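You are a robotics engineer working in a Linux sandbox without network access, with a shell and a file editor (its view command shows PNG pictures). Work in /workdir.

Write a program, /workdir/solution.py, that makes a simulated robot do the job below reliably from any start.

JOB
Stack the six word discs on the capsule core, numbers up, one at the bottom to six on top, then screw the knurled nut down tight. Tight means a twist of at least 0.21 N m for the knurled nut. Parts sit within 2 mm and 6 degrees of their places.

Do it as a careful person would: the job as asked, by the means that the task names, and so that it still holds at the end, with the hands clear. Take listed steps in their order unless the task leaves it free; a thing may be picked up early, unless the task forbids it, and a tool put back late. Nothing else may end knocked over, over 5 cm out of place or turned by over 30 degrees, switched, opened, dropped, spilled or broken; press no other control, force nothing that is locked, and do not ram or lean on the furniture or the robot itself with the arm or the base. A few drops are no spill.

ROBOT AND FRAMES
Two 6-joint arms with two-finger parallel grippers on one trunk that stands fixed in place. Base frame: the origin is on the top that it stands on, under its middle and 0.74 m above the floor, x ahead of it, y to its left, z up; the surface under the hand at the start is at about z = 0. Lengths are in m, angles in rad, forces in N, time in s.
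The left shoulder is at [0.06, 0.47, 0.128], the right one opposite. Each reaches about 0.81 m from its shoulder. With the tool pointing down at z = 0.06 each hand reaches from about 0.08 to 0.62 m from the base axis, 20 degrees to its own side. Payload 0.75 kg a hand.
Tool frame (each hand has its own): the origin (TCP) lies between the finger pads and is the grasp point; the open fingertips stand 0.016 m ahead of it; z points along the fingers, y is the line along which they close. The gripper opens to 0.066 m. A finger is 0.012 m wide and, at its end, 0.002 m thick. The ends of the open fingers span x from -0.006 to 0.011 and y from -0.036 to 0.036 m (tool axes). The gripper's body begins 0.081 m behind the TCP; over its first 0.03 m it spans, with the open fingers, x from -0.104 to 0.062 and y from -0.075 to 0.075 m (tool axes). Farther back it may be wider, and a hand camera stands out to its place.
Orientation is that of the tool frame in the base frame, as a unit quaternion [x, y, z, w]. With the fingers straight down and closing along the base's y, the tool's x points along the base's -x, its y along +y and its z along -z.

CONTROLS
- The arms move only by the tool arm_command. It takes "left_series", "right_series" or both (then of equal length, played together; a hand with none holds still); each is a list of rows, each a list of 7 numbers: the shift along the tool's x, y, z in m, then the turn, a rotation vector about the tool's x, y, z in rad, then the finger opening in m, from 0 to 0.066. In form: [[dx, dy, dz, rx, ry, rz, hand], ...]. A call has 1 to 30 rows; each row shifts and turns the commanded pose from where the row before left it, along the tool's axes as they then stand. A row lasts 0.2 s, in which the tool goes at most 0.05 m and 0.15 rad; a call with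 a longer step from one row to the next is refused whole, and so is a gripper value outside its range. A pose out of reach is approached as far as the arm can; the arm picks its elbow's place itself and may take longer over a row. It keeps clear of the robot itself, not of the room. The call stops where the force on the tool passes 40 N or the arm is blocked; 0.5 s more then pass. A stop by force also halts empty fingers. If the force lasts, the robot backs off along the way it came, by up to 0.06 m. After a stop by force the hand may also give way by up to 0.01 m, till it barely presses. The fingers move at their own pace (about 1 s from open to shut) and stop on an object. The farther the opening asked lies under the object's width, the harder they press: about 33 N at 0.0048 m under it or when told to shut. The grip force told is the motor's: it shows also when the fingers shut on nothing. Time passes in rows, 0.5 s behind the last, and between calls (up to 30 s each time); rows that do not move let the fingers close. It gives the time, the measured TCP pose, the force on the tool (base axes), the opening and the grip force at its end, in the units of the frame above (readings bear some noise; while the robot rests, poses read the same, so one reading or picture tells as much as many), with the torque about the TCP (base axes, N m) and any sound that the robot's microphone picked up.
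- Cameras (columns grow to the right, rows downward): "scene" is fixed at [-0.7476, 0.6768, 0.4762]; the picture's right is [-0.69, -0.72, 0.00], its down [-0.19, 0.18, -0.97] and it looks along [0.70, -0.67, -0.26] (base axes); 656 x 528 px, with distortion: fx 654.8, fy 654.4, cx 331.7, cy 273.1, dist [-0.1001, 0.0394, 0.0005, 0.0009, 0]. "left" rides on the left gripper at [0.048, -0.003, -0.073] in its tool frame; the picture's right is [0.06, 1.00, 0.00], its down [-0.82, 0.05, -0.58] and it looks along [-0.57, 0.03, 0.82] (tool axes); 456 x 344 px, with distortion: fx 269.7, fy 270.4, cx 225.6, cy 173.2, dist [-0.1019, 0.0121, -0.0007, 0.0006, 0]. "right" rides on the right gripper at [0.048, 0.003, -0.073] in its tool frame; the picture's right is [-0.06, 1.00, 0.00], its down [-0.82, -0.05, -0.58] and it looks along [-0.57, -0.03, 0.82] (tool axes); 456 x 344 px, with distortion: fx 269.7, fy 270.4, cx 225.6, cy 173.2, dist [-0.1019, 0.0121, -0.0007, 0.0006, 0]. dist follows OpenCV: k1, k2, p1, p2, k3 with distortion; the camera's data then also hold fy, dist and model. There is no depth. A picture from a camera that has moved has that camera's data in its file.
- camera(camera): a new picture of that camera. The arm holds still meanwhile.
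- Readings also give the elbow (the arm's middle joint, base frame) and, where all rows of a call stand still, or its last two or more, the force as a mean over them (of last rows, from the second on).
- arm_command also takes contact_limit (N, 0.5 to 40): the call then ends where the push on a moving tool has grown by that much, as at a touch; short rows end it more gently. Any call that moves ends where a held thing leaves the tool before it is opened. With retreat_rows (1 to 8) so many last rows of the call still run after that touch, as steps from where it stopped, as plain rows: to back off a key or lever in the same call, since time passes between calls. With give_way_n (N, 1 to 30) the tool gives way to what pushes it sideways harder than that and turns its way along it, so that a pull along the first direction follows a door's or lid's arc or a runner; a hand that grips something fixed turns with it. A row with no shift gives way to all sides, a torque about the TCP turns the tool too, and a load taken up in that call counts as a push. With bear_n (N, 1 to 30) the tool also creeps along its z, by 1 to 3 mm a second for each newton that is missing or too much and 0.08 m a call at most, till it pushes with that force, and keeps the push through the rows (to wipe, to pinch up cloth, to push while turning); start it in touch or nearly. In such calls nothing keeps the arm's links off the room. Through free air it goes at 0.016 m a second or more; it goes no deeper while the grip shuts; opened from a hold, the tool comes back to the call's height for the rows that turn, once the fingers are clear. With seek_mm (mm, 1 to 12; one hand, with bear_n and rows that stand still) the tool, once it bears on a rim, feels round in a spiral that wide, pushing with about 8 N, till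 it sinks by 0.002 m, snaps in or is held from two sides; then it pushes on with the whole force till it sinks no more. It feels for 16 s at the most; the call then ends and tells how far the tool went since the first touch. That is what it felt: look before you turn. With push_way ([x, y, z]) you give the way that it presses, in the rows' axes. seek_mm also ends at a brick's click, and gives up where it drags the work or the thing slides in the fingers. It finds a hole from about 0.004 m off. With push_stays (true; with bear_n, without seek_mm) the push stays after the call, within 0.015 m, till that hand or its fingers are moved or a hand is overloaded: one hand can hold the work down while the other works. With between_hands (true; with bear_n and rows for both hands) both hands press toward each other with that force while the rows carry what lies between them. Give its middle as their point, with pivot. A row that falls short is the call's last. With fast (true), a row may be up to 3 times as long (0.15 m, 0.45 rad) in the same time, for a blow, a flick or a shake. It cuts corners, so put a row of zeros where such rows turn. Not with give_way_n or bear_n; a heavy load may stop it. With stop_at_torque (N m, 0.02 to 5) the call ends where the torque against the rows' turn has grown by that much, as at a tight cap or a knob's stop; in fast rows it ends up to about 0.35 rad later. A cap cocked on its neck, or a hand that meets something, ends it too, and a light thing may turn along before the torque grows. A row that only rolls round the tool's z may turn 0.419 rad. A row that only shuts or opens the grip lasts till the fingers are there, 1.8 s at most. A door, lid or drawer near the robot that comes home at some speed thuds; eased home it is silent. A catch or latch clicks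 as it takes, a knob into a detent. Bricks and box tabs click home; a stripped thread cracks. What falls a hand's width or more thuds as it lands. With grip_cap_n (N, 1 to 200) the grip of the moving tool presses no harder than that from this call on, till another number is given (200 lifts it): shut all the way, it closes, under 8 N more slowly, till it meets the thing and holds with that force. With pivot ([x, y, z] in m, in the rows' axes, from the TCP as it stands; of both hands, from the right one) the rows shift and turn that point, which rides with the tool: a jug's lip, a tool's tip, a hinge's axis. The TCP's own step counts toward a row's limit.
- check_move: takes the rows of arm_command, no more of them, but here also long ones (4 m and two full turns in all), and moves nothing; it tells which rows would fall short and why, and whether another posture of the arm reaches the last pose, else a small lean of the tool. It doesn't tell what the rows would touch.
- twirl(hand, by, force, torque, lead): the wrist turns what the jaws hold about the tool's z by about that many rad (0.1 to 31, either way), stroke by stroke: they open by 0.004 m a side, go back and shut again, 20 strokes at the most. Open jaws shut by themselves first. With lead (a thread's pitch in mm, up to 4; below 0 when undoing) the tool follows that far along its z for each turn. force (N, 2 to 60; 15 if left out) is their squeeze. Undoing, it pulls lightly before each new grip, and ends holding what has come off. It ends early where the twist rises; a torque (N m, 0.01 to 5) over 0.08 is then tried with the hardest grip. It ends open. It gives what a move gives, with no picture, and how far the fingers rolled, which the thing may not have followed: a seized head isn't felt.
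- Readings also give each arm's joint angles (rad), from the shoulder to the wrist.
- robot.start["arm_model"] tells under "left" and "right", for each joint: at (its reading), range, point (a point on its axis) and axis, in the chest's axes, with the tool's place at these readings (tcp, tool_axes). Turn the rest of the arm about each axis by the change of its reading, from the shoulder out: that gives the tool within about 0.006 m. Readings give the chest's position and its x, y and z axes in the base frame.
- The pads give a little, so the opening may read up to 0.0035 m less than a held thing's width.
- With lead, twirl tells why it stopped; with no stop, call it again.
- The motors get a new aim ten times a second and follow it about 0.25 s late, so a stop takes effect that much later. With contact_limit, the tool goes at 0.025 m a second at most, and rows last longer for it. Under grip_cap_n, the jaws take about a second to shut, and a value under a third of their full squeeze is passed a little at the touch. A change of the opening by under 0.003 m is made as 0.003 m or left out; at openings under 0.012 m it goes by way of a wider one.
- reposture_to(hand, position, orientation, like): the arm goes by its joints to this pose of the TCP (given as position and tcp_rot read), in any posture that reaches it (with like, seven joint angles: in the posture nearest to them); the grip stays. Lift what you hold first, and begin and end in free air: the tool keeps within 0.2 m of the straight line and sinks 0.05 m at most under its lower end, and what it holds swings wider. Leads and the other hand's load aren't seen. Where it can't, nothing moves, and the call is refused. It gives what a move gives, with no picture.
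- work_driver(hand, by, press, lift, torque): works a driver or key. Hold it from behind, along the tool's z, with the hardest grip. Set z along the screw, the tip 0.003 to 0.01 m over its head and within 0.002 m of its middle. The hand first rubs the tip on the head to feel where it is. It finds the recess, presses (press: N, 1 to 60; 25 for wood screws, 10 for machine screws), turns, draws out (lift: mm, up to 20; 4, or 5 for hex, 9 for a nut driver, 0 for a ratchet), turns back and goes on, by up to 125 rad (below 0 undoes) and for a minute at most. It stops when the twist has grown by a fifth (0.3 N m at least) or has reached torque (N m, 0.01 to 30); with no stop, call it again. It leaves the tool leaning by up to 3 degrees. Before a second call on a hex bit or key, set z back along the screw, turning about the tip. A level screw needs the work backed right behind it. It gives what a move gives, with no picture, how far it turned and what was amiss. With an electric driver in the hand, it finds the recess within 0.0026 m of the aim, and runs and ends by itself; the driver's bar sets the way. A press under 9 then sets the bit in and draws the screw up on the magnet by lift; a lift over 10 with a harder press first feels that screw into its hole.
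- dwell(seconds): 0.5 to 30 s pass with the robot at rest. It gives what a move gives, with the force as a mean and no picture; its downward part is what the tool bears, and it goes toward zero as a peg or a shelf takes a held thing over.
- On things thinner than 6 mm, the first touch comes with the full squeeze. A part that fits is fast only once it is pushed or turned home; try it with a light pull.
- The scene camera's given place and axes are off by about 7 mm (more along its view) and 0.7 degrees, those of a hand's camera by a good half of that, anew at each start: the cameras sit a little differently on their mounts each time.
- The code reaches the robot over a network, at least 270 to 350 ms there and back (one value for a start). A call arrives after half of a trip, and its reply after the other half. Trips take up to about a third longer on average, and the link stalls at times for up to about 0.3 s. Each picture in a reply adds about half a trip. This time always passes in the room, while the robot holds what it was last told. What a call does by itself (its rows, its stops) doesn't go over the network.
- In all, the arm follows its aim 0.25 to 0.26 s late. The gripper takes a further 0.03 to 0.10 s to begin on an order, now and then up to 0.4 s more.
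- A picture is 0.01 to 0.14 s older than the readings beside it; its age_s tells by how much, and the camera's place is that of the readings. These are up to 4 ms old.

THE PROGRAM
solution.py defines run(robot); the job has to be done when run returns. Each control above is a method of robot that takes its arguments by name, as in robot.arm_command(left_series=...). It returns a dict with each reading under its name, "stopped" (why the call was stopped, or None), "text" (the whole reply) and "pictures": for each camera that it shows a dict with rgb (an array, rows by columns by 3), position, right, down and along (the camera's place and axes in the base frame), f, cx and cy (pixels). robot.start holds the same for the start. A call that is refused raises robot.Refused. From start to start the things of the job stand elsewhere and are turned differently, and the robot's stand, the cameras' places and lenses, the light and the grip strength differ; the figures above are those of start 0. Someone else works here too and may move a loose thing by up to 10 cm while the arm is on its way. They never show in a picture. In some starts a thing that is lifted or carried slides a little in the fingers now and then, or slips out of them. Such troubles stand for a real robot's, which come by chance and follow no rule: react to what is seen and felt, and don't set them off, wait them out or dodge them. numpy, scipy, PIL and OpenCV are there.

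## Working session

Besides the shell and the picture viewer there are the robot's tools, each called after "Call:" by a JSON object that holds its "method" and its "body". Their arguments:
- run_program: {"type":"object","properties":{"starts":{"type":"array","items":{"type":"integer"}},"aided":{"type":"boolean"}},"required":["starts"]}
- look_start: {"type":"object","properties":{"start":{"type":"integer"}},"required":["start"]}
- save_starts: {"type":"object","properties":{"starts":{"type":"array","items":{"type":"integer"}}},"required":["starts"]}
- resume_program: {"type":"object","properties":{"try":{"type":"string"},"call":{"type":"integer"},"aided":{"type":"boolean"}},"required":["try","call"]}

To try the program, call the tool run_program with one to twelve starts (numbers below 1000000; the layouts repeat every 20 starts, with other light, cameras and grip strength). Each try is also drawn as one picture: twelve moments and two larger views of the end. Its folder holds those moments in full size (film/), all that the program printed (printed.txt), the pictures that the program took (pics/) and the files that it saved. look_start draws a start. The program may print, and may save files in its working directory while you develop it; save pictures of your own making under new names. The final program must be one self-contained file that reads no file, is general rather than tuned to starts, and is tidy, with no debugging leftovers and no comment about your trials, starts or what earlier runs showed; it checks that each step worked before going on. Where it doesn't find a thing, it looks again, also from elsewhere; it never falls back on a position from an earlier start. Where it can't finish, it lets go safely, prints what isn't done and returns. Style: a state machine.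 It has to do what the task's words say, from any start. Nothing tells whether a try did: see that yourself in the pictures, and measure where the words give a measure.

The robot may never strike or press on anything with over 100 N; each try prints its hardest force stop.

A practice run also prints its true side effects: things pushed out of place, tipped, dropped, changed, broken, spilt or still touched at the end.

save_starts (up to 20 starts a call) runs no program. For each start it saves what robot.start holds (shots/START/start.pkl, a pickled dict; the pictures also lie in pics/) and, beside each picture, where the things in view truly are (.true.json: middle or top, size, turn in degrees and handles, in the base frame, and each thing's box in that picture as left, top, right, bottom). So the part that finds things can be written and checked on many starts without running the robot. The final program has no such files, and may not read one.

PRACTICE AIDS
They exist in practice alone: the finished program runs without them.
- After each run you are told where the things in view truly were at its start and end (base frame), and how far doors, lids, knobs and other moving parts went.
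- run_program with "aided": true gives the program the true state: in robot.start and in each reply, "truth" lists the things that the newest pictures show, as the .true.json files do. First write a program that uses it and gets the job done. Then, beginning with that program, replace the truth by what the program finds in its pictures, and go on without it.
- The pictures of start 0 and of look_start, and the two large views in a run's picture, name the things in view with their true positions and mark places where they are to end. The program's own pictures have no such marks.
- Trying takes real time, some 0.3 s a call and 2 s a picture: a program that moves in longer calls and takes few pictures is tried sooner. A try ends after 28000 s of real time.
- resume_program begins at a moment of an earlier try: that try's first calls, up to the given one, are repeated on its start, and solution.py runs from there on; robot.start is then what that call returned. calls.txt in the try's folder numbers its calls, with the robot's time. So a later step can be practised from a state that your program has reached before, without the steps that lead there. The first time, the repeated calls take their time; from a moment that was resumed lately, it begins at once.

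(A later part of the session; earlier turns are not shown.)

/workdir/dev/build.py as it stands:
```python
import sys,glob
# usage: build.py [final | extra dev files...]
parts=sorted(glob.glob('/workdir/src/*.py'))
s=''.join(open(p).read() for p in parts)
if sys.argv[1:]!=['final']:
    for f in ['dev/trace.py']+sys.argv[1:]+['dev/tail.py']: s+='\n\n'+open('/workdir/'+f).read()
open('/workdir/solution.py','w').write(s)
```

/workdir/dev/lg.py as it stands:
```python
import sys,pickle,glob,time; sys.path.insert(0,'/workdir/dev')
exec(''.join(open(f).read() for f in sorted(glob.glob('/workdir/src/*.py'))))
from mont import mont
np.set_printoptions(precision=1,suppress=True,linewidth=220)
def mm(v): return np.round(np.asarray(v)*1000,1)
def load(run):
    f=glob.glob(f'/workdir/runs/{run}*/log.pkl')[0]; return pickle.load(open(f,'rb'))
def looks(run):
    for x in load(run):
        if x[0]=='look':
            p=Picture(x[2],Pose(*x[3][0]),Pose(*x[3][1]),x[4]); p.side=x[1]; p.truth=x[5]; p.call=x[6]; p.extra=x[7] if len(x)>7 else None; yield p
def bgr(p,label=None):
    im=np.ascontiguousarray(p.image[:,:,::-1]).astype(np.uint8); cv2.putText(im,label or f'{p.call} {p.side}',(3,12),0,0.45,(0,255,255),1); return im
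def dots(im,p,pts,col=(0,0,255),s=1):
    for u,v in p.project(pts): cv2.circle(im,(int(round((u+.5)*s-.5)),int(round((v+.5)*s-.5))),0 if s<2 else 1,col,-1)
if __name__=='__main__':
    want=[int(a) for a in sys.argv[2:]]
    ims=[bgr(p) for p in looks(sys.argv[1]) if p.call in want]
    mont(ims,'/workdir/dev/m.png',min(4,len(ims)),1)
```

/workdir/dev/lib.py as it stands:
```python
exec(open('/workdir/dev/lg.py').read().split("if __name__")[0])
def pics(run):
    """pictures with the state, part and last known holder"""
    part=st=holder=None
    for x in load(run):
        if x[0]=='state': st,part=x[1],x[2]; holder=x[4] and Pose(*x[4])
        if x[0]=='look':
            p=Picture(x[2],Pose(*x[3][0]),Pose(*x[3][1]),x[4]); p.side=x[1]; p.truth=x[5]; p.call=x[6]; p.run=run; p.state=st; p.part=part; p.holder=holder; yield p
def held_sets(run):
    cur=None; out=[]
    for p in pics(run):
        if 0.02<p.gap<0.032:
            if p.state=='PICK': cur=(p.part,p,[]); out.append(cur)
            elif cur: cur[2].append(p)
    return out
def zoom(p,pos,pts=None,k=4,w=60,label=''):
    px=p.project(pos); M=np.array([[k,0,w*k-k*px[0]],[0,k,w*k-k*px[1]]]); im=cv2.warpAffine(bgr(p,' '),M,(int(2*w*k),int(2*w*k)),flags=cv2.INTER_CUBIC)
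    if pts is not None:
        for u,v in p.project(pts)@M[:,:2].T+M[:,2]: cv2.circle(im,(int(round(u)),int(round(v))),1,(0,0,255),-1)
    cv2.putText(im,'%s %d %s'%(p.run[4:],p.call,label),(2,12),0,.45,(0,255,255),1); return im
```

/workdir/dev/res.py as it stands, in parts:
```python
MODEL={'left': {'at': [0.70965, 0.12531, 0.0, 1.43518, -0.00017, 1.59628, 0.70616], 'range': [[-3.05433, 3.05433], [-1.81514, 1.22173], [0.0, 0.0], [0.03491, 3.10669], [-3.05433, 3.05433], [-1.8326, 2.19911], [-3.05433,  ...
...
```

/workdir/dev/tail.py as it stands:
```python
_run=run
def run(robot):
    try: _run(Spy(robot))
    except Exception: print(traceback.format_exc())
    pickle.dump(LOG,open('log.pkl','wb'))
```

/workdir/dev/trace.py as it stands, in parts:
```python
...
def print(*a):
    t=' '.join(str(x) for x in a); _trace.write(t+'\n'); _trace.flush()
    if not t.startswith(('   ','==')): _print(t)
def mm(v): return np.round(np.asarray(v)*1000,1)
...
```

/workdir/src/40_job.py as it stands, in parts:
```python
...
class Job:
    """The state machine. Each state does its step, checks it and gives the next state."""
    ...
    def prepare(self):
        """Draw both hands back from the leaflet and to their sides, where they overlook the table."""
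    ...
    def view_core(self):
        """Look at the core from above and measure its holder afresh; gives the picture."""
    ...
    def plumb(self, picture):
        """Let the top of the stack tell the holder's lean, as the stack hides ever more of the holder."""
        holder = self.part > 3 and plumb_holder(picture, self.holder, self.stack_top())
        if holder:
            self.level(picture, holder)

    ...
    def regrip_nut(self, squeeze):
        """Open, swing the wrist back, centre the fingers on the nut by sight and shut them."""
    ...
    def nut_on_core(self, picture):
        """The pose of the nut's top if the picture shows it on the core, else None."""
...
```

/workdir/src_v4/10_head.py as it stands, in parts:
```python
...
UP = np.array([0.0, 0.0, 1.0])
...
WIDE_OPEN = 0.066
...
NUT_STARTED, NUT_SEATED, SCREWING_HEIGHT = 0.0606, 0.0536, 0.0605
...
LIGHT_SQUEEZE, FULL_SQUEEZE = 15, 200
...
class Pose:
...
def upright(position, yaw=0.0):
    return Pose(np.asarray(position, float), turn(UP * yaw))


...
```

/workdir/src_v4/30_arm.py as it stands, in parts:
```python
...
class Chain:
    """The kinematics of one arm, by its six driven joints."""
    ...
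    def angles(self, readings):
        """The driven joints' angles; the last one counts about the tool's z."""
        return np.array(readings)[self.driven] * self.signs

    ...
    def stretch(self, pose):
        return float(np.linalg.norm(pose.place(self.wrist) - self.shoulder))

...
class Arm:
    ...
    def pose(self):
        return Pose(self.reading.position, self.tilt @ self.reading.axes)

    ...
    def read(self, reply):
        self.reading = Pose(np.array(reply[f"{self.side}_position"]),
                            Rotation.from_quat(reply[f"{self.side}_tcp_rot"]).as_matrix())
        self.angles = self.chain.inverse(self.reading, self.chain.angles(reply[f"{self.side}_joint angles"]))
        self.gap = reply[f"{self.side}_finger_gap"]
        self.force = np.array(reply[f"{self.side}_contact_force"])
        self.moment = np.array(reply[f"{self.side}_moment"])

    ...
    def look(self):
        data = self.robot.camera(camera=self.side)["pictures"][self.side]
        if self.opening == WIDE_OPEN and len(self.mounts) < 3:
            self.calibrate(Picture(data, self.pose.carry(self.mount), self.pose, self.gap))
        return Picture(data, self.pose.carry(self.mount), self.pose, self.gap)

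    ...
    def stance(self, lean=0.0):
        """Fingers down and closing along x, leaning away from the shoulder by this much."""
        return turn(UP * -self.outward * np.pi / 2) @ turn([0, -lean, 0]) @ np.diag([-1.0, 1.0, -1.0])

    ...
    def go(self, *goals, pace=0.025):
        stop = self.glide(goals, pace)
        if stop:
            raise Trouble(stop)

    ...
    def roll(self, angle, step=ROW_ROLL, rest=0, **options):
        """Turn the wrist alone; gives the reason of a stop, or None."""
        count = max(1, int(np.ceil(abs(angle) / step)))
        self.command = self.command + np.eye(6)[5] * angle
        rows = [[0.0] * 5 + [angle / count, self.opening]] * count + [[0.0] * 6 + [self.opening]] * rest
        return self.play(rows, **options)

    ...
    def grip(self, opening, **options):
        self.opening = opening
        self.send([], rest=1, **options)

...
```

View /workdir/runs/055_start153/film.png

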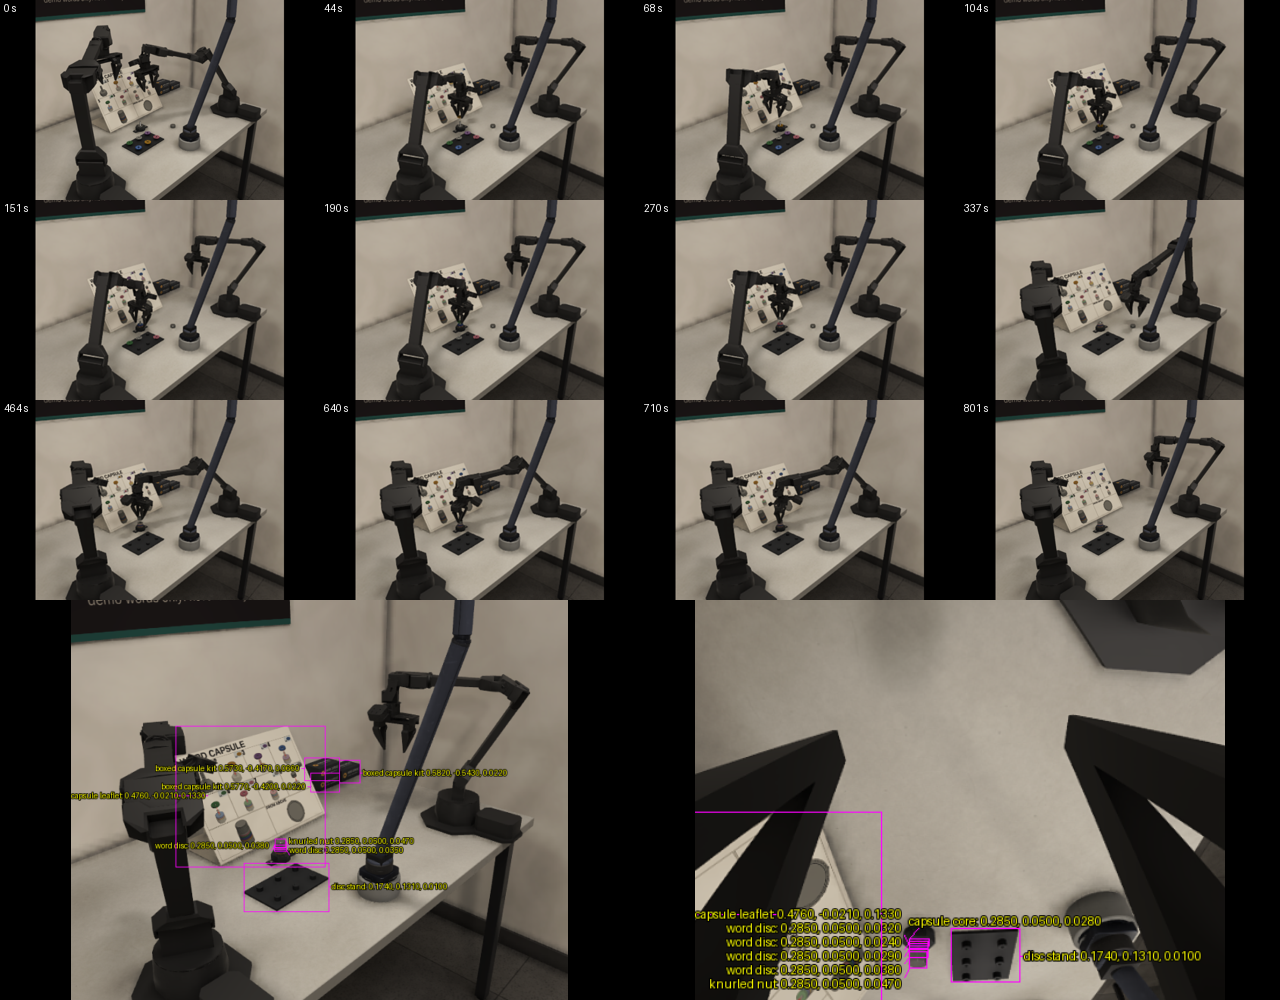

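```bash
cd /workdir && rm -rf src_v5 && cp -r src src_v5 && cp solution.py dev/final_055.py && ls runs/055_start153 runs/055_start153/pics | head -30; ls runs/055_start153/pics | wc -l; cat runs/055_start153/printed.txt; ls runs/055_start153/film
```

```text
runs/055_start153:
calls.txt
film
film.png
pics
printed.txt
solution.py

runs/055_start153/pics:
000_left.json
000_left.png
000_right.json
000_right.png
000_scene.json
000_scene.png
001_left.json
001_left.png
002_right.json
002_right.png
009_left.json
009_left.png
010_right.json
010_right.png
014_left.json
014_left.png
016_left.json
016_left.png
019_left.json
019_left.png
021_left.json
230
PICK, disc 5: it does not show where it was seen before
PICK, the knurled nut: it does not show where it was seen before
CARRY, the knurled nut: stopped in row 5 (right hand): the held thing left the tool; the commanded pose is now the measured one
PICK, the knurled nut: it does not show under the fingers
Done: six discs are stacked and the nut has taken a twist of about 0.29 N m.
00_0s.png
01_44s.png
02_68s.png
03_104s.png
04_151s.png
05_190s.png
06_270s.png
07_337s.png
08_464s.png
09_640s.png
10_710s.png
11_801s.png
```

```bash
cd /workdir && cat > dev/p20.py <<'EOF'
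def yawnow(a):
    a.look()
    T={t['name']:t for t in TRUTH['now']}
    return T['capsule core']['yaw']-T['knurled nut']['yaw']
def run(robot):
    global WRIST_SWING
    robot.start=dict(robot.start); robot.start.setdefault('arm_model',MODEL); robot.start.setdefault('chest position',[0,0,.128])
    j=Job(robot); j.part=7; j.prepare(); a=j.arm; j.holder=upright([0.235,0,0.0])
    a.look(); a.look()
    j.plumb(j.view_core()); j.nut_on_core(j.view_core())
    place=j.holder.place(UP*SCREWING_HEIGHT)
    a.go(Pose(place+UP*0.035,a.stance()),Pose(place,a.stance()),pace=0.01)
    WRIST_SWING=-1.0
    y0=yawnow(a); y=0
    for r in range(8):
        try: j.regrip_nut(FULL_SQUEEZE)
        except Trouble as t: print(t); continue
        out=[]
        for k in range(24):
            a.roll(-0.03,rest=2); m=a.moment[2]
            if k%3==2: y=(yawnow(a)-y0+180)%360-180; out.append('%d(%d)'%(m*100,y))
            else: out.append('%d'%(m*100))
        print('z',mm(a.pose.position),' '.join(out))
        if y<-42: break
    a.grip(WIDE_OPEN)
EOF
python dev/build.py dev/res.py dev/p20.py; tail -3 runs/055_start154/calls.txt
```

```text
450 633.9 s camera
451 635.3 s arm_command
452 639.5 s arm_command
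```

Call:
{"method": "resume_program", "body": {"try": "055_start154", "call": 452, "aided": true}}

```text
start 154: the program ran to its end; ended at 813 s after 150 calls; force stops 0; side effects: none; picture: runs/056_start154/film.png
truly, at the start (base frame, m): word disc middle [0.11, 0.128, 0.019], turned -56.0 degrees; word disc middle [0.185, 0.089, 0.019], turned -74.0 degrees; word disc middle [0.091, 0.186, 0.019], turned -65.0 degrees; word disc middle [0.148, 0.204, 0.019], turned -92.0 degrees; word disc middle [0.128, 0.071, 0.019], turned -47.0 degrees; word disc middle [0.167, 0.147, 0.019], turned -83.0 degrees; knurled nut middle [0.072, -0.201, 0.007], turned 11.0 degrees; capsule core middle [0.235, 0.0, 0.028], turned -90.0 degrees; capsule leaflet middle [0.429, 0.072, 0.133], turned -85.0 degrees; disc stand middle [0.138, 0.138, 0.01], turned -72.0 degrees
truly, at the end (base frame, m): word disc middle [0.235, 0.0, 0.024], turned -55.0 degrees; word disc middle [0.235, 0.0, 0.026], turned -71.0 degrees; word disc middle [0.235, 0.0, 0.029], turned -66.0 degrees; word disc middle [0.235, 0.0, 0.032], turned -91.0 degrees; word disc middle [0.235, 0.0, 0.035], turned -44.0 degrees; word disc middle [0.235, 0.0, 0.038], turned -78.0 degrees; knurled nut middle [0.235, 0.0, 0.047], turned 144.0 degrees; capsule core middle [0.235, 0.0, 0.028], turned -88.0 degrees; disc stand middle [0.138, 0.137, 0.01], turned -72.0 degrees; capsule leaflet middle [0.429, 0.072, 0.133], turned -85.0 degrees
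z [230.5   1.2  59.8] -1 -3 -12(0) -21 -17 -18(0) -17 -16 -10(-1) -14 -6 -15(-1) -25 -27 -26(-1) -26 -26 -28(-2) -28 -27 -25(-3) -30 -25 -23(-4)
z [231.2   1.7  65.6] -15 -26 -26(-5) -24 -21 -22(-5) -10 -11 -21(-6) -26 -24 -28(-7) -28 -28 -24(-12) -16 -14 -23(-18) -11 -9 -12(-24) -7 -9 -8(-31)
z [232.1   2.   59.7] -3 -7 -10(-34) -7 -9 -3(-39) -6 -4 -9(-44) -3 -4 -5(-49) -1 -3 -8(-54) -1 -3 -2(-61) -5 -2 -2(-66) -5 -7 -7(-70)
```

```bash
cd /workdir && python dev/build.py final && cmp solution.py dev/final_055.py
```

```text
(no output)
```

Call:
{"method": "run_program", "body": {"starts": [165,166,167,168,169,170,171,178,193,196,234,301]}}

```text
start 165: the program ran to its end; ended at 4 s after 4 calls; force stops 0; side effects: none; picture: runs/057_start165/film.png
truly, at the start (base frame, m): word disc middle [0.208, -0.022, 0.019], turned -44.0 degrees; word disc middle [0.29, -0.045, 0.019], turned -62.0 degrees; word disc middle [0.179, 0.03, 0.019], turned -53.0 degrees; word disc middle [0.231, 0.06, 0.019], turned -80.0 degrees; word disc middle [0.238, -0.074, 0.019], turned -35.0 degrees; word disc middle [0.26, 0.008, 0.019], turned -71.0 degrees; knurled nut middle [0.372, -0.236, 0.007], turned 162.0 degrees; disc stand middle [0.234, -0.007, 0.01], turned -60.0 degrees; capsule core middle [0.285, -0.15, 0.028], turned -90.0 degrees; capsule leaflet middle [0.525, -0.24, 0.133], turned -97.0 degrees
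truly, at the end (base frame, m): word disc middle [0.208, -0.022, 0.019], turned -44.0 degrees; word disc middle [0.29, -0.045, 0.019], turned -62.0 degrees; word disc middle [0.179, 0.03, 0.019], turned -53.0 degrees; word disc middle [0.231, 0.06, 0.019], turned -80.0 degrees; word disc middle [0.238, -0.074, 0.019], turned -35.0 degrees; word disc middle [0.26, 0.008, 0.019], turned -71.0 degrees; knurled nut middle [0.372, -0.236, 0.007], turned 162.0 degrees; disc stand middle [0.234, -0.007, 0.01], turned -60.0 degrees; capsule core middle [0.285, -0.15, 0.028], turned -90.0 degrees; capsule leaflet middle [0.525, -0.24, 0.133], turned -97.0 degrees
PREPARE, disc 1: the left arm cannot take a pose on its way
PREPARE, disc 1: the left arm cannot take a pose on its way
PREPARE, disc 1: the left arm cannot take a pose on its way
PREPARE, disc 1: the left arm cannot take a pose on its way
PREPARE, disc 1: the left arm cannot take a pose on its way
PREPARE, disc 1: the left arm cannot take a pose on its way
PREPARE, disc 1: the left arm cannot take a pose on its way
PREPARE, disc 1: the left arm cannot take a pose on its way
PREPARE, disc 1: the left arm cannot take a pose on its way
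PREPARE, disc 1: the left arm cannot take a pose on its way
The hand could not be drawn clear: the left arm cannot take a pose on its way
Not done: stacking disc 1, stacking disc 2, stacking disc 3, stacking disc 4, stacking disc 5, stacking disc 6, screwing the knurled nut down tight

start 166: the program ran to its end; ended at 636 s after 448 calls; force stops 0; side effects: none; picture: runs/057_start166/film.png
truly, at the start (base frame, m): word disc middle [0.196, 0.103, 0.019], turned -98.0 degrees; word disc middle [0.226, 0.024, 0.019], turned -116.0 degrees; word disc middle [0.221, 0.158, 0.019], turned -107.0 degrees; word disc middle [0.276, 0.133, 0.019], turned -134.0 degrees; word disc middle [0.171, 0.049, 0.019], turned -89.0 degrees; word disc middle [0.251, 0.079, 0.019], turned -125.0 degrees; knurled nut middle [0.19, -0.129, 0.007], turned 6.0 degrees; capsule core middle [0.285, -0.05, 0.028], turned -90.0 degrees; capsule leaflet middle [0.46, 0.062, 0.133], turned -87.0 degrees; disc stand middle [0.223, 0.091, 0.01], turned -114.0 degrees
truly, at the end (base frame, m): word disc middle [0.285, -0.05, 0.024], turned -100.0 degrees; word disc middle [0.285, -0.05, 0.026], turned -116.0 degrees; word disc middle [0.285, -0.05, 0.029], turned -110.0 degrees; word disc middle [0.285, -0.05, 0.032], turned -138.0 degrees; word disc middle [0.285, -0.05, 0.035], turned -92.0 degrees; word disc middle [0.285, -0.05, 0.038], turned -126.0 degrees; knurled nut middle [0.285, -0.05, 0.047], turned 46.0 degrees; disc stand middle [0.223, 0.091, 0.01], turned -115.0 degrees; capsule core middle [0.285, -0.05, 0.028], turned -92.0 degrees; capsule leaflet middle [0.46, 0.062, 0.133], turned -87.0 degrees; boxed capsule kit middle [0.577,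 -0.52, 0.022], turned -90.0 degrees
RUN_DOWN, the knurled nut: the fingers do not come to rest around it
Done: six discs are stacked and the nut has taken a twist of about 0.34 N m.

start 167: the program ran to its end; ended at 984 s after 579 calls; force stops 0; side effects: none; picture: runs/057_start167/film.png
truly, at the start (base frame, m): word disc middle [0.197, 0.117, 0.019], turned -67.0 degrees; word disc middle [0.264, 0.064, 0.019], turned -85.0 degrees; word disc middle [0.19, 0.177, 0.019], turned -76.0 degrees; word disc middle [0.249, 0.184, 0.019], turned -103.0 degrees; word disc middle [0.204, 0.057, 0.019], turned -58.0 degrees; word disc middle [0.257, 0.124, 0.019], turned -94.0 degrees; knurled nut middle [0.238, -0.355, 0.007], turned -22.0 degrees; disc stand middle [0.227, 0.121, 0.01], turned -83.0 degrees; capsule leaflet middle [0.484, -0.015, 0.133], turned -100.0 degrees; capsule core middle [0.235, -0.1, 0.028], turned -90.0 degrees
truly, at the end (base frame, m): word disc middle [0.235, -0.1, 0.024], turned -85.0 degrees; word disc middle [0.235, -0.1, 0.026], turned -88.0 degrees; word disc middle [0.235, -0.1, 0.029], turned -79.0 degrees; word disc middle [0.235, -0.1, 0.032], turned -130.0 degrees; word disc middle [0.235, -0.1, 0.035], turned -60.0 degrees; word disc middle [0.235, -0.1, 0.038], turned -111.0 degrees; knurled nut middle [0.235, -0.1, 0.047], turned -23.0 degrees; disc stand middle [0.226, 0.123, 0.01], turned -83.0 degrees; capsule core middle [0.235, -0.1, 0.028], turned -92.0 degrees; boxed capsule kit middle [0.523, -0.567, 0.066], turned -89.0 degrees; boxed capsule kit middle [0.527, -0.57, 0.022], turned -90.0 degrees
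CARRY, disc 4: stopped in row 20 (left hand): the held thing left the tool; the commanded pose is now the measured one
SET_DOWN, disc 4: stopped in row 8 (left hand): the held thing left the tool; the commanded pose is now the measured one
PICK, disc 4: something is in the fingers' way
PICK, disc 4: something is in the fingers' way
Done: six discs are stacked and the nut has taken a twist of about 0.30 N m.

start 168: the program ran to its end; ended at 703 s after 445 calls; force stops 0; side effects: none; picture: runs/057_start168/film.png
truly, at the start (base frame, m): word disc middle [0.182, 0.178, 0.019], turned -92.0 degrees; word disc middle [0.22, 0.103, 0.019], turned -110.0 degrees; word disc middle [0.201, 0.235, 0.019], turned -101.0 degrees; word disc middle [0.258, 0.216, 0.019], turned -128.0 degrees; word disc middle [0.163, 0.122, 0.019], turned -83.0 degrees; word disc middle [0.239, 0.159, 0.019], turned -119.0 degrees; knurled nut middle [0.287, -0.267, 0.007], turned 88.0 degrees; capsule leaflet middle [0.446, 0.008, 0.133], turned -98.0 degrees; capsule core middle [0.235, -0.05, 0.028], turned -90.0 degrees; disc stand middle [0.211, 0.169, 0.01], turned -108.0 degrees
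truly, at the end (base frame, m): word disc middle [0.235, -0.05, 0.024], turned -94.0 degrees; word disc middle [0.235, -0.05, 0.026], turned -108.0 degrees; word disc middle [0.235, -0.05, 0.029], turned -109.0 degrees; word disc middle [0.235, -0.05, 0.032], turned -127.0 degrees; word disc middle [0.235, -0.05, 0.035], turned -88.0 degrees; word disc middle [0.235, -0.05, 0.038], turned -125.0 degrees; knurled nut middle [0.235, -0.05, 0.047], turned 90.0 degrees; disc stand middle [0.21, 0.17, 0.01], turned -108.0 degrees; boxed capsule kit middle [0.523, -0.517, 0.066], turned -89.0 degrees; boxed capsule kit middle [0.527, -0.52, 0.022], turned -90.0 degrees; capsule core middle [0.235, -0.05, 0.028], turned -92.0 degrees; boxed capsule kit middle [0.532, -0.643, 0.022], turned -88.0 degrees; capsule leaflet middle [0.446, 0.008, 0.133], turned -98.0 degrees
Done: six discs are stacked and the nut has taken a twist of about 0.29 N m.

start 169: the program ran to its end; ended at 646 s after 443 calls; force stops 0; side effects: none; picture: runs/057_start169/film.png
truly, at the start (base frame, m): word disc middle [0.213, 0.169, 0.019], turned -97.0 degrees; word disc middle [0.244, 0.09, 0.019], turned -115.0 degrees; word disc middle [0.236, 0.224, 0.019], turned -106.0 degrees; word disc middle [0.291, 0.2, 0.019], turned -133.0 degrees; word disc middle [0.189, 0.114, 0.019], turned -88.0 degrees; word disc middle [0.268, 0.145, 0.019], turned -124.0 degrees; knurled nut middle [0.258, -0.238, 0.007], turned -11.0 degrees; capsule core middle [0.335, -0.05, 0.028], turned -90.0 degrees; capsule leaflet middle [0.561, -0.092, 0.133], turned -87.0 degrees; disc stand middle [0.24, 0.157, 0.01], turned -113.0 degrees
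truly, at the end (base frame, m): word disc middle [0.335, -0.05, 0.024], turned -112.0 degrees; word disc middle [0.335, -0.05, 0.026], turned -131.0 degrees; word disc middle [0.335, -0.05, 0.029], turned -116.0 degrees; word disc middle [0.335, -0.05, 0.032], turned -145.0 degrees; word disc middle [0.335, -0.05, 0.035], turned -137.0 degrees; word disc middle [0.335, -0.05, 0.038], turned 171.0 degrees; knurled nut middle [0.335, -0.05, 0.047], turned 39.0 degrees; disc stand middle [0.24, 0.157, 0.01], turned -113.0 degrees; capsule core middle [0.335, -0.05, 0.028], turned -92.0 degrees; boxed capsule kit middle [0.623, -0.517, 0.066], turned -89.0 degrees; capsule leaflet middle [0.561, -0.092, 0.133], turned -87.0 degrees
Done: six discs are stacked and the nut has taken a twist of about 0.30 N m.

start 170: the program ran to its end; ended at 612 s after 414 calls; force stops 0; side effects: none; picture: runs/057_start170/film.png
truly, at the start (base frame, m): word disc middle [0.149, 0.109, 0.019], turned -58.0 degrees; word disc middle [0.223, 0.067, 0.019], turned -76.0 degrees; word disc middle [0.133, 0.166, 0.019], turned -67.0 degrees; word disc middle [0.19, 0.183, 0.019], turned -94.0 degrees; word disc middle [0.166, 0.051, 0.019], turned -49.0 degrees; word disc middle [0.207, 0.125, 0.019], turned -85.0 degrees; knurled nut middle [0.241, -0.335, 0.007], turned -27.0 degrees; capsule leaflet middle [0.429, -0.099, 0.133], turned -99.0 degrees; capsule core middle [0.235, -0.05, 0.028], turned -90.0 degrees; disc stand middle [0.178, 0.117, 0.01], turned -74.0 degrees; boxed capsule kit middle [0.523, -0.517, 0.066], turned -89.0 degrees; boxed capsule kit middle [0.527, -0.52, 0.022], turned -90.0 degrees
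truly, at the end (base frame, m): word disc middle [0.235, -0.05, 0.024], turned -58.0 degrees; word disc middle [0.235, -0.05, 0.026], turned -79.0 degrees; word disc middle [0.234, -0.05, 0.029], turned -70.0 degrees; word disc middle [0.235, -0.05, 0.032], turned -96.0 degrees; word disc middle [0.235, -0.05, 0.035], turned -50.0 degrees; word disc middle [0.235, -0.05, 0.038], turned -88.0 degrees; knurled nut middle [0.235, -0.05, 0.047], turned 32.0 degrees; disc stand middle [0.178, 0.117, 0.01], turned -74.0 degrees; boxed capsule kit middle [0.523, -0.517, 0.066], turned -89.0 degrees; capsule leaflet middle [0.429, -0.099, 0.133], turned -99.0 degrees; boxed capsule kit middle [0.527, -0.52, 0.022], turned -90.0 degrees; capsule core middle [0.235, -0.05, 0.028], turned -92.0 degrees; boxed capsule kit middle [0.532, -0.643, 0.022], turned -88.0 degrees
Done: six discs are stacked and the nut has taken a twist of about 0.35 N m.

start 171: the program ran to its end; ended at 619 s after 375 calls; force stops 0; side effects: none; picture: runs/057_start171/film.png
truly, at the start (base frame, m): word disc middle [0.211, 0.102, 0.019], turned -94.0 degrees; word disc middle [0.247, 0.025, 0.019], turned -112.0 degrees; word disc middle [0.232, 0.159, 0.019], turned -103.0 degrees; word disc middle [0.288, 0.138, 0.019], turned -130.0 degrees; word disc middle [0.19, 0.046, 0.019], turned -85.0 degrees; word disc middle [0.267, 0.082, 0.019], turned -121.0 degrees; knurled nut middle [0.355, -0.138, 0.007], turned 91.0 degrees; capsule core middle [0.335, -0.05, 0.028], turned -90.0 degrees; capsule leaflet middle [0.542, -0.072, 0.133], turned -78.0 degrees; disc stand middle [0.239, 0.092, 0.01], turned -110.0 degrees
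truly, at the end (base frame, m): word disc middle [0.335, -0.05, 0.024], turned -95.0 degrees; word disc middle [0.335, -0.05, 0.026], turned -115.0 degrees; word disc middle [0.335, -0.05, 0.029], turned -106.0 degrees; word disc middle [0.335, -0.05, 0.032], turned -137.0 degrees; word disc middle [0.335, -0.05, 0.035], turned -85.0 degrees; word disc middle [0.335, -0.05, 0.038], turned -115.0 degrees; knurled nut middle [0.335, -0.05, 0.047], turned 109.0 degrees; disc stand middle [0.239, 0.092, 0.01], turned -110.0 degrees; capsule core middle [0.335, -0.05, 0.028], turned -92.0 degrees; boxed capsule kit middle [0.623, -0.517, 0.066], turned -89.0 degrees; capsule leaflet middle [0.542, -0.072, 0.133], turned -78.0 degrees
Done: six discs are stacked and the nut has taken a twist of about 0.33 N m.

start 178: the program ran to its end; ended at 530 s after 356 calls; force stops 0; side effects: none; picture: runs/057_start178/film.png
truly, at the start (base frame, m): word disc middle [0.221, 0.053, 0.019], turned -93.0 degrees; word disc middle [0.258, -0.023, 0.019], turned -111.0 degrees; word disc middle [0.24, 0.11, 0.019], turned -102.0 degrees; word disc middle [0.297, 0.09, 0.019], turned -129.0 degrees; word disc middle [0.202, -0.004, 0.019], turned -84.0 degrees; word disc middle [0.278, 0.034, 0.019], turned -120.0 degrees; knurled nut middle [0.222, -0.153, 0.007], turned -108.0 degrees; capsule core middle [0.335, -0.15, 0.028], turned -90.0 degrees; disc stand middle [0.249, 0.043, 0.01], turned -109.0 degrees; capsule leaflet middle [0.571, -0.2, 0.133], turned -102.0 degrees
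truly, at the end (base frame, m): word disc middle [0.335, -0.15, 0.024], turned -99.0 degrees; word disc middle [0.335, -0.15, 0.026], turned -120.0 degrees; word disc middle [0.335, -0.15, 0.029], turned -106.0 degrees; word disc middle [0.335, -0.15, 0.032], turned -136.0 degrees; word disc middle [0.335, -0.15, 0.035], turned -90.0 degrees; word disc middle [0.335, -0.15, 0.038], turned -124.0 degrees; knurled nut middle [0.335, -0.15, 0.047], turned -45.0 degrees; capsule core middle [0.335, -0.15, 0.028], turned -92.0 degrees; capsule leaflet middle [0.571, -0.2, 0.133], turned -102.0 degrees; disc stand middle [0.249, 0.043, 0.01], turned -109.0 degrees
Done: six discs are stacked and the nut has taken a twist of about 0.31 N m.

start 193: the program ran to its end; ended at 645 s after 445 calls; force stops 0; side effects: none; picture: runs/057_start193/film.png
truly, at the start (base frame, m): word disc middle [0.144, 0.131, 0.019], turned -72.0 degrees; word disc middle [0.206, 0.073, 0.019], turned -90.0 degrees; word disc middle [0.142, 0.19, 0.019], turned -81.0 degrees; word disc middle [0.202, 0.193, 0.019], turned -108.0 degrees; word disc middle [0.146, 0.071, 0.019], turned -63.0 degrees; word disc middle [0.204, 0.133, 0.019], turned -99.0 degrees; knurled nut middle [0.173, -0.083, 0.007], turned -179.0 degrees; capsule leaflet middle [0.476, -0.021, 0.133], turned -87.0 degrees; capsule core middle [0.285, 0.05, 0.028], turned -90.0 degrees; disc stand middle [0.174, 0.132, 0.01], turned -88.0 degrees
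truly, at the end (base frame, m): word disc middle [0.285, 0.05, 0.024], turned -98.0 degrees; word disc middle [0.285, 0.05, 0.026], turned -114.0 degrees; word disc middle [0.285, 0.05, 0.029], turned -105.0 degrees; word disc middle [0.285, 0.05, 0.032], turned -131.0 degrees; word disc middle [0.285, 0.05, 0.035], turned -92.0 degrees; word disc middle [0.285, 0.05, 0.038], turned -141.0 degrees; knurled nut middle [0.285, 0.05, 0.047], turned -150.0 degrees; disc stand middle [0.174, 0.132, 0.01], turned -88.0 degrees; boxed capsule kit middle [0.573, -0.417, 0.066], turned -89.0 degrees; capsule core middle [0.285, 0.05, 0.028], turned -92.0 degrees; boxed capsule kit middle [0.577, -0.42, 0.022], turned -90.0 degrees; boxed capsule kit middle [0.582, -0.543, 0.022], turned -88.0 degrees; capsule leaflet middle [0.476, -0.021, 0.133], turned -87.0 degrees
Done: six discs are stacked and the nut has taken a twist of about 0.31 N m.

start 196: the program ran to its end; ended at 616 s after 400 calls; force stops 0; side effects: none; picture: runs/057_start196/film.png
truly, at the start (base frame, m): word disc middle [0.13, 0.109, 0.019], turned -70.0 degrees; word disc middle [0.194, 0.053, 0.019], turned -88.0 degrees; word disc middle [0.126, 0.168, 0.019], turned -79.0 degrees; word disc middle [0.186, 0.173, 0.019], turned -106.0 degrees; word disc middle [0.134, 0.049, 0.019], turned -61.0 degrees; word disc middle [0.19, 0.113, 0.019], turned -97.0 degrees; knurled nut middle [0.33, -0.161, 0.007], turned -115.0 degrees; capsule core middle [0.285, -0.05, 0.028], turned -90.0 degrees; capsule leaflet middle [0.519, -0.08, 0.133], turned -94.0 degrees; disc stand middle [0.16, 0.111, 0.01], turned -86.0 degrees
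truly, at the end (base frame, m): word disc middle [0.285, -0.05, 0.024], turned -71.0 degrees; word disc middle [0.285, -0.05, 0.026], turned -85.0 degrees; word disc middle [0.285, -0.05, 0.029], turned -79.0 degrees; word disc middle [0.285, -0.05, 0.032], turned -110.0 degrees; word disc middle [0.285, -0.05, 0.035], turned -62.0 degrees; word disc middle [0.285, -0.05, 0.038], turned -97.0 degrees; knurled nut middle [0.285, -0.05, 0.047], turned -56.0 degrees; disc stand middle [0.16, 0.111, 0.01], turned -86.0 degrees; capsule core middle [0.285, -0.05, 0.028], turned -91.0 degrees; boxed capsule kit middle [0.573, -0.517, 0.066], turned -89.0 degrees; boxed capsule kit middle [0.577, -0.52, 0.022], turned -90.0 degrees; capsule leaflet middle [0.519, -0.08, 0.133], turned -94.0 degrees
Done: six discs are stacked and the nut has taken a twist of about 0.37 N m.

start 234: the program ran to its end; ended at 893 s after 670 calls; force stops 0; side effects: none; picture: runs/057_start234/film.png
truly, at the start (base frame, m): word disc middle [0.11, 0.128, 0.019], turned -56.0 degrees; word disc middle [0.185, 0.089, 0.019], turned -74.0 degrees; word disc middle [0.091, 0.186, 0.019], turned -65.0 degrees; word disc middle [0.148, 0.204, 0.019], turned -92.0 degrees; word disc middle [0.128, 0.071, 0.019], turned -47.0 degrees; word disc middle [0.167, 0.147, 0.019], turned -83.0 degrees; knurled nut middle [0.072, -0.201, 0.007], turned 11.0 degrees; capsule leaflet middle [0.429, 0.072, 0.133], turned -85.0 degrees; capsule core middle [0.235, 0.0, 0.028], turned -90.0 degrees; disc stand middle [0.138, 0.138, 0.01], turned -72.0 degrees
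truly, at the end (base frame, m): word disc middle [0.235, 0.001, 0.024], turned -60.0 degrees; word disc middle [0.235, 0.0, 0.026], turned -99.0 degrees; word disc middle [0.235, 0.0, 0.029], turned -100.0 degrees; word disc middle [0.235, 0.0, 0.032], turned -130.0 degrees; word disc middle [0.235, 0.0, 0.035], turned -121.0 degrees; word disc middle [0.235, 0.0, 0.038], turned -147.0 degrees; knurled nut middle [0.235, 0.0, 0.047], turned 71.0 degrees; boxed capsule kit middle [0.523, -0.467, 0.066], turned -89.0 degrees; disc stand middle [0.138, 0.137, 0.01], turned -72.0 degrees; boxed capsule kit middle [0.527, -0.47, 0.022], turned -90.0 degrees; capsule leaflet middle [0.429, 0.072, 0.133], turned -85.0 degrees; boxed capsule kit middle [0.532, -0.593, 0.022], turned -88.0 degrees; capsule core middle [0.235, 0.0, 0.028], turned -92.0 degrees
ALIGN, disc 5: it hangs askew in the fingers
Done: six discs are stacked and the nut has taken a twist of about 0.32 N m.

start 301: the program ran to its end; ended at 773 s after 501 calls; force stops 0; side effects: none; picture: runs/057_start301/film.png
truly, at the start (base frame, m): word disc middle [0.22, 0.176, 0.019], turned -85.0 degrees; word disc middle [0.267, 0.105, 0.019], turned -103.0 degrees; word disc middle [0.231, 0.234, 0.019], turned -94.0 degrees; word disc middle [0.29, 0.223, 0.019], turned -121.0 degrees; word disc middle [0.208, 0.117, 0.019], turned -76.0 degrees; word disc middle [0.279, 0.164, 0.019], turned -112.0 degrees; knurled nut middle [0.269, -0.144, 0.007], turned 97.0 degrees; capsule core middle [0.285, -0.05, 0.028], turned -90.0 degrees; disc stand middle [0.249, 0.17, 0.01], turned -101.0 degrees; capsule leaflet middle [0.519, -0.158, 0.133], turned -82.0 degrees
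truly, at the end (base frame, m): word disc middle [0.285, -0.05, 0.024], turned -85.0 degrees; word disc middle [0.285, -0.05, 0.026], turned -106.0 degrees; word disc middle [0.285, -0.049, 0.029], turned -96.0 degrees; word disc middle [0.285, -0.05, 0.032], turned -124.0 degrees; word disc middle [0.285, -0.05, 0.035], turned -77.0 degrees; word disc middle [0.285, -0.05, 0.038], turned -110.0 degrees; knurled nut middle [0.285, -0.05, 0.047], turned 169.0 degrees; disc stand middle [0.249, 0.17, 0.01], turned -101.0 degrees; capsule leaflet middle [0.519, -0.158, 0.133], turned -82.0 degrees; capsule core middle [0.285, -0.05, 0.028], turned -92.0 degrees; boxed capsule kit middle [0.573, -0.517, 0.066], turned -89.0 degrees; boxed capsule kit middle [0.577, -0.52, 0.022], turned -90.0 degrees
CARRY, the knurled nut: stopped in row 14 (right hand): the held thing left the tool; the commanded pose is now the measured one
Done: six discs are stacked and the nut has taken a twist of about 0.29 N m.
```

Call:
{"method": "save_starts", "body": {"starts": [165,185,205,225,245,265,400,401,402,403,404,406,407,408,409,410,411,412,413,414]}}

```text
shots/165: start.pkl, pics/000_scene.true.json, pics/000_right.true.json, pics/000_left.true.json
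shots/185: start.pkl, pics/000_scene.true.json, pics/000_right.true.json, pics/000_left.true.json
shots/205: start.pkl, pics/000_scene.true.json, pics/000_right.true.json, pics/000_left.true.json
shots/225: start.pkl, pics/000_scene.true.json, pics/000_right.true.json, pics/000_left.true.json
shots/245: start.pkl, pics/000_scene.true.json, pics/000_right.true.json, pics/000_left.true.json
shots/265: start.pkl, pics/000_scene.true.json, pics/000_right.true.json, pics/000_left.true.json
shots/400: start.pkl, pics/000_scene.true.json, pics/000_right.true.json, pics/000_left.true.json
shots/401: start.pkl, pics/000_scene.true.json, pics/000_right.true.json, pics/000_left.true.json
shots/402: start.pkl, pics/000_scene.true.json, pics/000_right.true.json, pics/000_left.true.json
shots/403: start.pkl, pics/000_scene.true.json, pics/000_right.true.json, pics/000_left.true.json
shots/404: start.pkl, pics/000_scene.true.json, pics/000_right.true.json, pics/000_left.true.json
shots/406: start.pkl, pics/000_scene.true.json, pics/000_right.true.json, pics/000_left.true.json
shots/407: start.pkl, pics/000_scene.true.json, pics/000_right.true.json, pics/000_left.true.json
shots/408: start.pkl, pics/000_scene.true.json, pics/000_right.true.json, pics/000_left.true.json
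shots/409: start.pkl, pics/000_scene.true.json, pics/000_right.true.json, pics/000_left.true.json
shots/410: start.pkl, pics/000_scene.true.json, pics/000_right.true.json, pics/000_left.true.json
shots/411: start.pkl, pics/000_scene.true.json, pics/000_right.true.json, pics/000_left.true.json
shots/412: start.pkl, pics/000_scene.true.json, pics/000_right.true.json, pics/000_left.true.json
shots/413: start.pkl, pics/000_scene.true.json, pics/000_right.true.json, pics/000_left.true.json
shots/414: start.pkl, pics/000_scene.true.json, pics/000_right.true.json, pics/000_left.true.json
```

View /workdir/runs/057_start165/film.png

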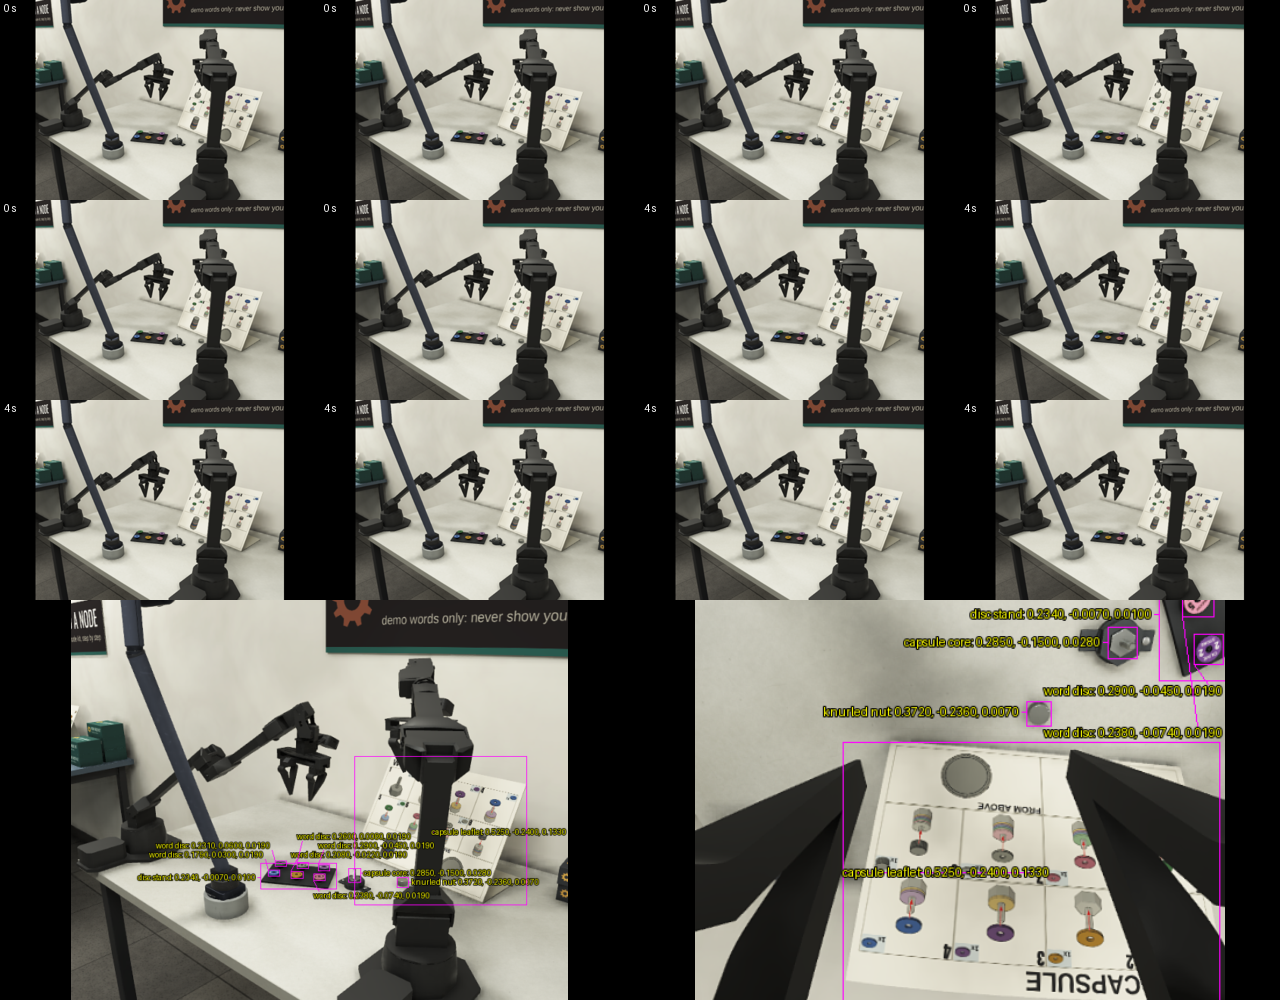

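```bash
cd /workdir && cat runs/057_start165/calls.txt; ls shots | wc -l; cat > dev/e1.py <<'EOF'
exec(open('/workdir/dev/lib.py').read())
import os
np.set_printoptions(precision=3,suppress=True)
for n in sorted(os.listdir('/workdir/shots'),key=int):
    st=pickle.load(open(f'/workdir/shots/{n}/start.pkl','rb'))
    out=[]
    for side in('left','right'):
        c=Chain(st['arm_model'][side],np.array(st['chest position']))
        p=Pose(np.array(st[side+'_position']),Rotation.from_quat(st[side+'_tcp_rot']).as_matrix())
        out.append('%s q %s st %.3f'%(mm(p.position).round().astype(int),np.round(c.angles(st[side+'_joint angles']),2),c.stretch(p)))
    print(n,*out)
print(c.lowest,c.highest)
EOF
python dev/e1.py
```

```text
1 0.2 s camera
2 0.8 s camera
3 2.5 s arm_command
4 3.6 s arm_command
40
0 [340  92 220] q [ 0.93  0.42  1.01  0.    1.73 -0.93] st 0.557 [ 297 -190  255] q [ 0.87  0.04  1.44 -0.    1.68  0.86] st 0.493
1 [411 346 222] q [ 0.34  0.05  1.52  0.    1.58 -0.34] st 0.477 [348 -58 220] q [0.96 0.58 0.74 0.   1.84 0.96] st 0.584
2 [313 383 301] q [ 0.33 -0.27  1.61 -0.    1.81 -0.33] st 0.460 [289   0 220] q [1.12 0.75 0.43 0.   1.97 1.11] st 0.602
3 [382 404 268] q [ 0.2  -0.09  1.54 -0.    1.7  -0.2 ] st 0.475 [ 396 -471  203] q [-0.   -0.07  1.73 -0.    1.49  0.  ] st 0.436
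4 [325 135 252] q [ 0.9   0.26  1.15  0.    1.75 -0.9 ] st 0.538 [ 366 -200  221] q [ 0.72  0.18  1.37 -0.    1.61  0.72] st 0.505
5 [287  21 220] q [ 1.1   0.59  0.73  0.    1.84 -1.1 ] st 0.584 [ 290 -301  310] q [ 0.63 -0.2   1.52  0.    1.84  0.63] st 0.479
6 [317 155 245] q [ 0.89  0.18  1.29  0.    1.69 -0.88] st 0.518 [ 338 -101  220] q [0.93 0.38 1.07 0.   1.71 0.92] st 0.549
7 [331 121 221] q [ 0.91  0.3   1.19  0.    1.67 -0.91] st 0.532 [ 323 -141  221] q [0.9  0.22 1.31 0.   1.63 0.89] st 0.515
8 [397 252 221] q [ 0.57  0.15  1.4   0.    1.6  -0.57] st 0.499 [348 -59 220] q [0.96 0.58 0.74 0.   1.84 0.96] st 0.583
9 [295 195 296] q [ 0.86  0.05  1.28  0.    1.82 -0.86] st 0.518 [286 -42 262] q [1.09 0.55 0.65 0.   1.96 1.08] st 0.591
10 [337 103 251] q [ 0.92  0.4   0.94  0.    1.82 -0.92] st 0.565 [ 321 -147  248] q [0.89 0.21 1.23 0.   1.72 0.88] st 0.526
11 [303 183 294] q [ 0.87  0.1   1.23  0.    1.83 -0.87] st 0.527 [ 330 -122  221] q [0.91 0.3  1.2  0.   1.66 0.9 ] st 0.532
12 [364 204 222] q [ 0.72  0.16  1.38  0.    1.61 -0.72] st 0.502 [ 336 -109  220] q [0.92 0.35 1.12 0.   1.69 0.91] st 0.542
13 [322 268 299] q [ 0.66 -0.06  1.4   0.    1.81 -0.66] st 0.499 [289   4 220] q [1.12 0.79 0.36 0.   2.01 1.12] st 0.604
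14 [338 245 222] q [ 0.68  0.    1.59  0.    1.56 -0.68] st 0.465 [288 -18 220] q [1.1  0.61 0.7  0.   1.86 1.1 ] st 0.587
15 [312 167 283] q [ 0.88  0.15  1.19  0.    1.81 -0.87] st 0.532 [ 332 -121  246] q [ 0.91  0.31  1.09 -0.    1.75  0.91] st 0.547
16 [320 150 278] q [ 0.89  0.22  1.12  0.    1.82 -0.88] st 0.543 [ 338 -101  221] q [ 0.93  0.38  1.07 -0.    1.71  0.92] st 0.549
17 [342  87 252] q [ 0.94  0.48  0.81  0.    1.87 -0.93] st 0.578 [ 312 -164  222] q [0.88 0.13 1.43 0.   1.6  0.87] st 0.495
18 [327 132 221] q [ 0.9   0.26  1.25  0.    1.65 -0.9 ] st 0.523 [ 312 -166  289] q [0.88 0.16 1.16 0.   1.83 0.87] st 0.537
19 [368 196 221] q [ 0.73  0.19  1.34  0.    1.62 -0.72] st 0.508 [ 325 -137  221] q [0.9  0.24 1.28 0.   1.64 0.89] st 0.519
165 [288  -7 218] q [ 1.12  0.88  0.18  0.    2.1  -1.12] st 0.606 [ 279 -311  334] q [ 0.63 -0.23  1.46  0.    1.93  0.62] st 0.490
185 [288  -4 219] q [ 1.12  0.8   0.34  0.    2.02 -1.12] st 0.605 [ 310 -280  332] q [ 0.65 -0.09  1.32  0.    1.92  0.65] st 0.513
205 [288   8 220] q [ 1.11  0.67  0.58  0.    1.91 -1.1 ] st 0.595 [ 310 -280  320] q [ 0.65 -0.1   1.37  0.    1.88  0.65] st 0.504
225 [395 471 203] q [ 0.   -0.07  1.73 -0.    1.49  0.  ] st 0.436 [ 319 -269  304] q [ 0.66 -0.07  1.39  0.    1.83  0.65] st 0.501
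245 [288  -2 219] q [ 1.12  0.78  0.38  0.    2.   -1.11] st 0.604 [ 298 -292  312] q [ 0.64 -0.16  1.47  0.    1.85  0.64] st 0.487
265 [288  14 220] q [ 1.11  0.64  0.65  0.    1.88 -1.1 ] st 0.590 [ 324 -263  274] q [ 0.66 -0.06  1.48  0.    1.73  0.66] st 0.485
400 [342  82 221] q [ 0.94  0.46  0.94  0.    1.75 -0.94] st 0.564 [ 272 -226  330] q [ 0.86 -0.05  1.29  0.    1.92  0.85] st 0.518
401 [270 228 328] q [ 0.86 -0.07  1.31  0.    1.91 -0.85] st 0.514 [288 -18 220] q [1.1  0.61 0.7  0.   1.86 1.1 ] st 0.587
402 [303 385 335] q [ 0.34 -0.27  1.49 -0.    1.93 -0.34] st 0.483 [ 395 -471  204] q [-0.   -0.07  1.73 -0.    1.49 -0.  ] st 0.436
403 [378 411 292] q [ 0.18 -0.09  1.46 -0.    1.79 -0.18] st 0.489 [ 396 -471  203] q [-0.   -0.07  1.73 -0.    1.49  0.  ] st 0.436
404 [332 118 221] q [ 0.91  0.31  1.17  0.    1.67 -0.91] st 0.535 [ 326 -133  221] q [0.9  0.26 1.26 0.   1.65 0.9 ] st 0.522
406 [296 193 261] q [ 0.86  0.03  1.42  0.    1.7  -0.86] st 0.496 [345 -74 220] q [0.95 0.5  0.87 0.   1.78 0.94] st 0.571
407 [341  88 221] q [ 0.94  0.44  0.98  0.    1.74 -0.93] st 0.560 [ 314 -162  280] q [0.88 0.17 1.18 0.   1.8  0.88] st 0.534
408 [353 222 221] q [ 0.7   0.09  1.48  0.    1.59 -0.7 ] st 0.486 [345 -76 220] q [0.95 0.5  0.89 0.   1.78 0.94] st 0.570
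409 [300 188 303] q [ 0.87  0.08  1.22  0.    1.86 -0.86] st 0.529 [344 -80 220] q [0.94 0.48 0.92 0.   1.76 0.94] st 0.566
410 [271 100 278] q [ 1.05  0.28  1.03  0.    1.85 -1.05] st 0.554 [ 324 -139  255] q [0.9  0.24 1.16 0.   1.75 0.89] st 0.537
411 [325 135 221] q [ 0.9   0.25  1.27  0.    1.64 -0.9 ] st 0.521 [ 335 -110  221] q [0.92 0.35 1.12 0.   1.69 0.91] st 0.542
412 [359 213 222] q [ 0.71  0.13  1.43  0.    1.6  -0.7 ] st 0.494 [346 -68 220] q [0.95 0.54 0.82 0.   1.8  0.95] st 0.576
413 [324 348 314] q [ 0.44 -0.18  1.48  0.    1.85 -0.43] st 0.484 [288 -18 220] q [1.1  0.61 0.69 0.   1.86 1.1 ] st 0.587
414 [275 223 327] q [ 0.86 -0.04  1.29  0.    1.91 -0.85] st 0.518 [349 -49 219] q [0.97 0.64 0.64 0.   1.88 0.96] st 0.591
[-3.054 -1.815  0.035 -3.054 -1.833 -3.054] [3.054 1.222 3.107 3.054 2.199 3.054]
```

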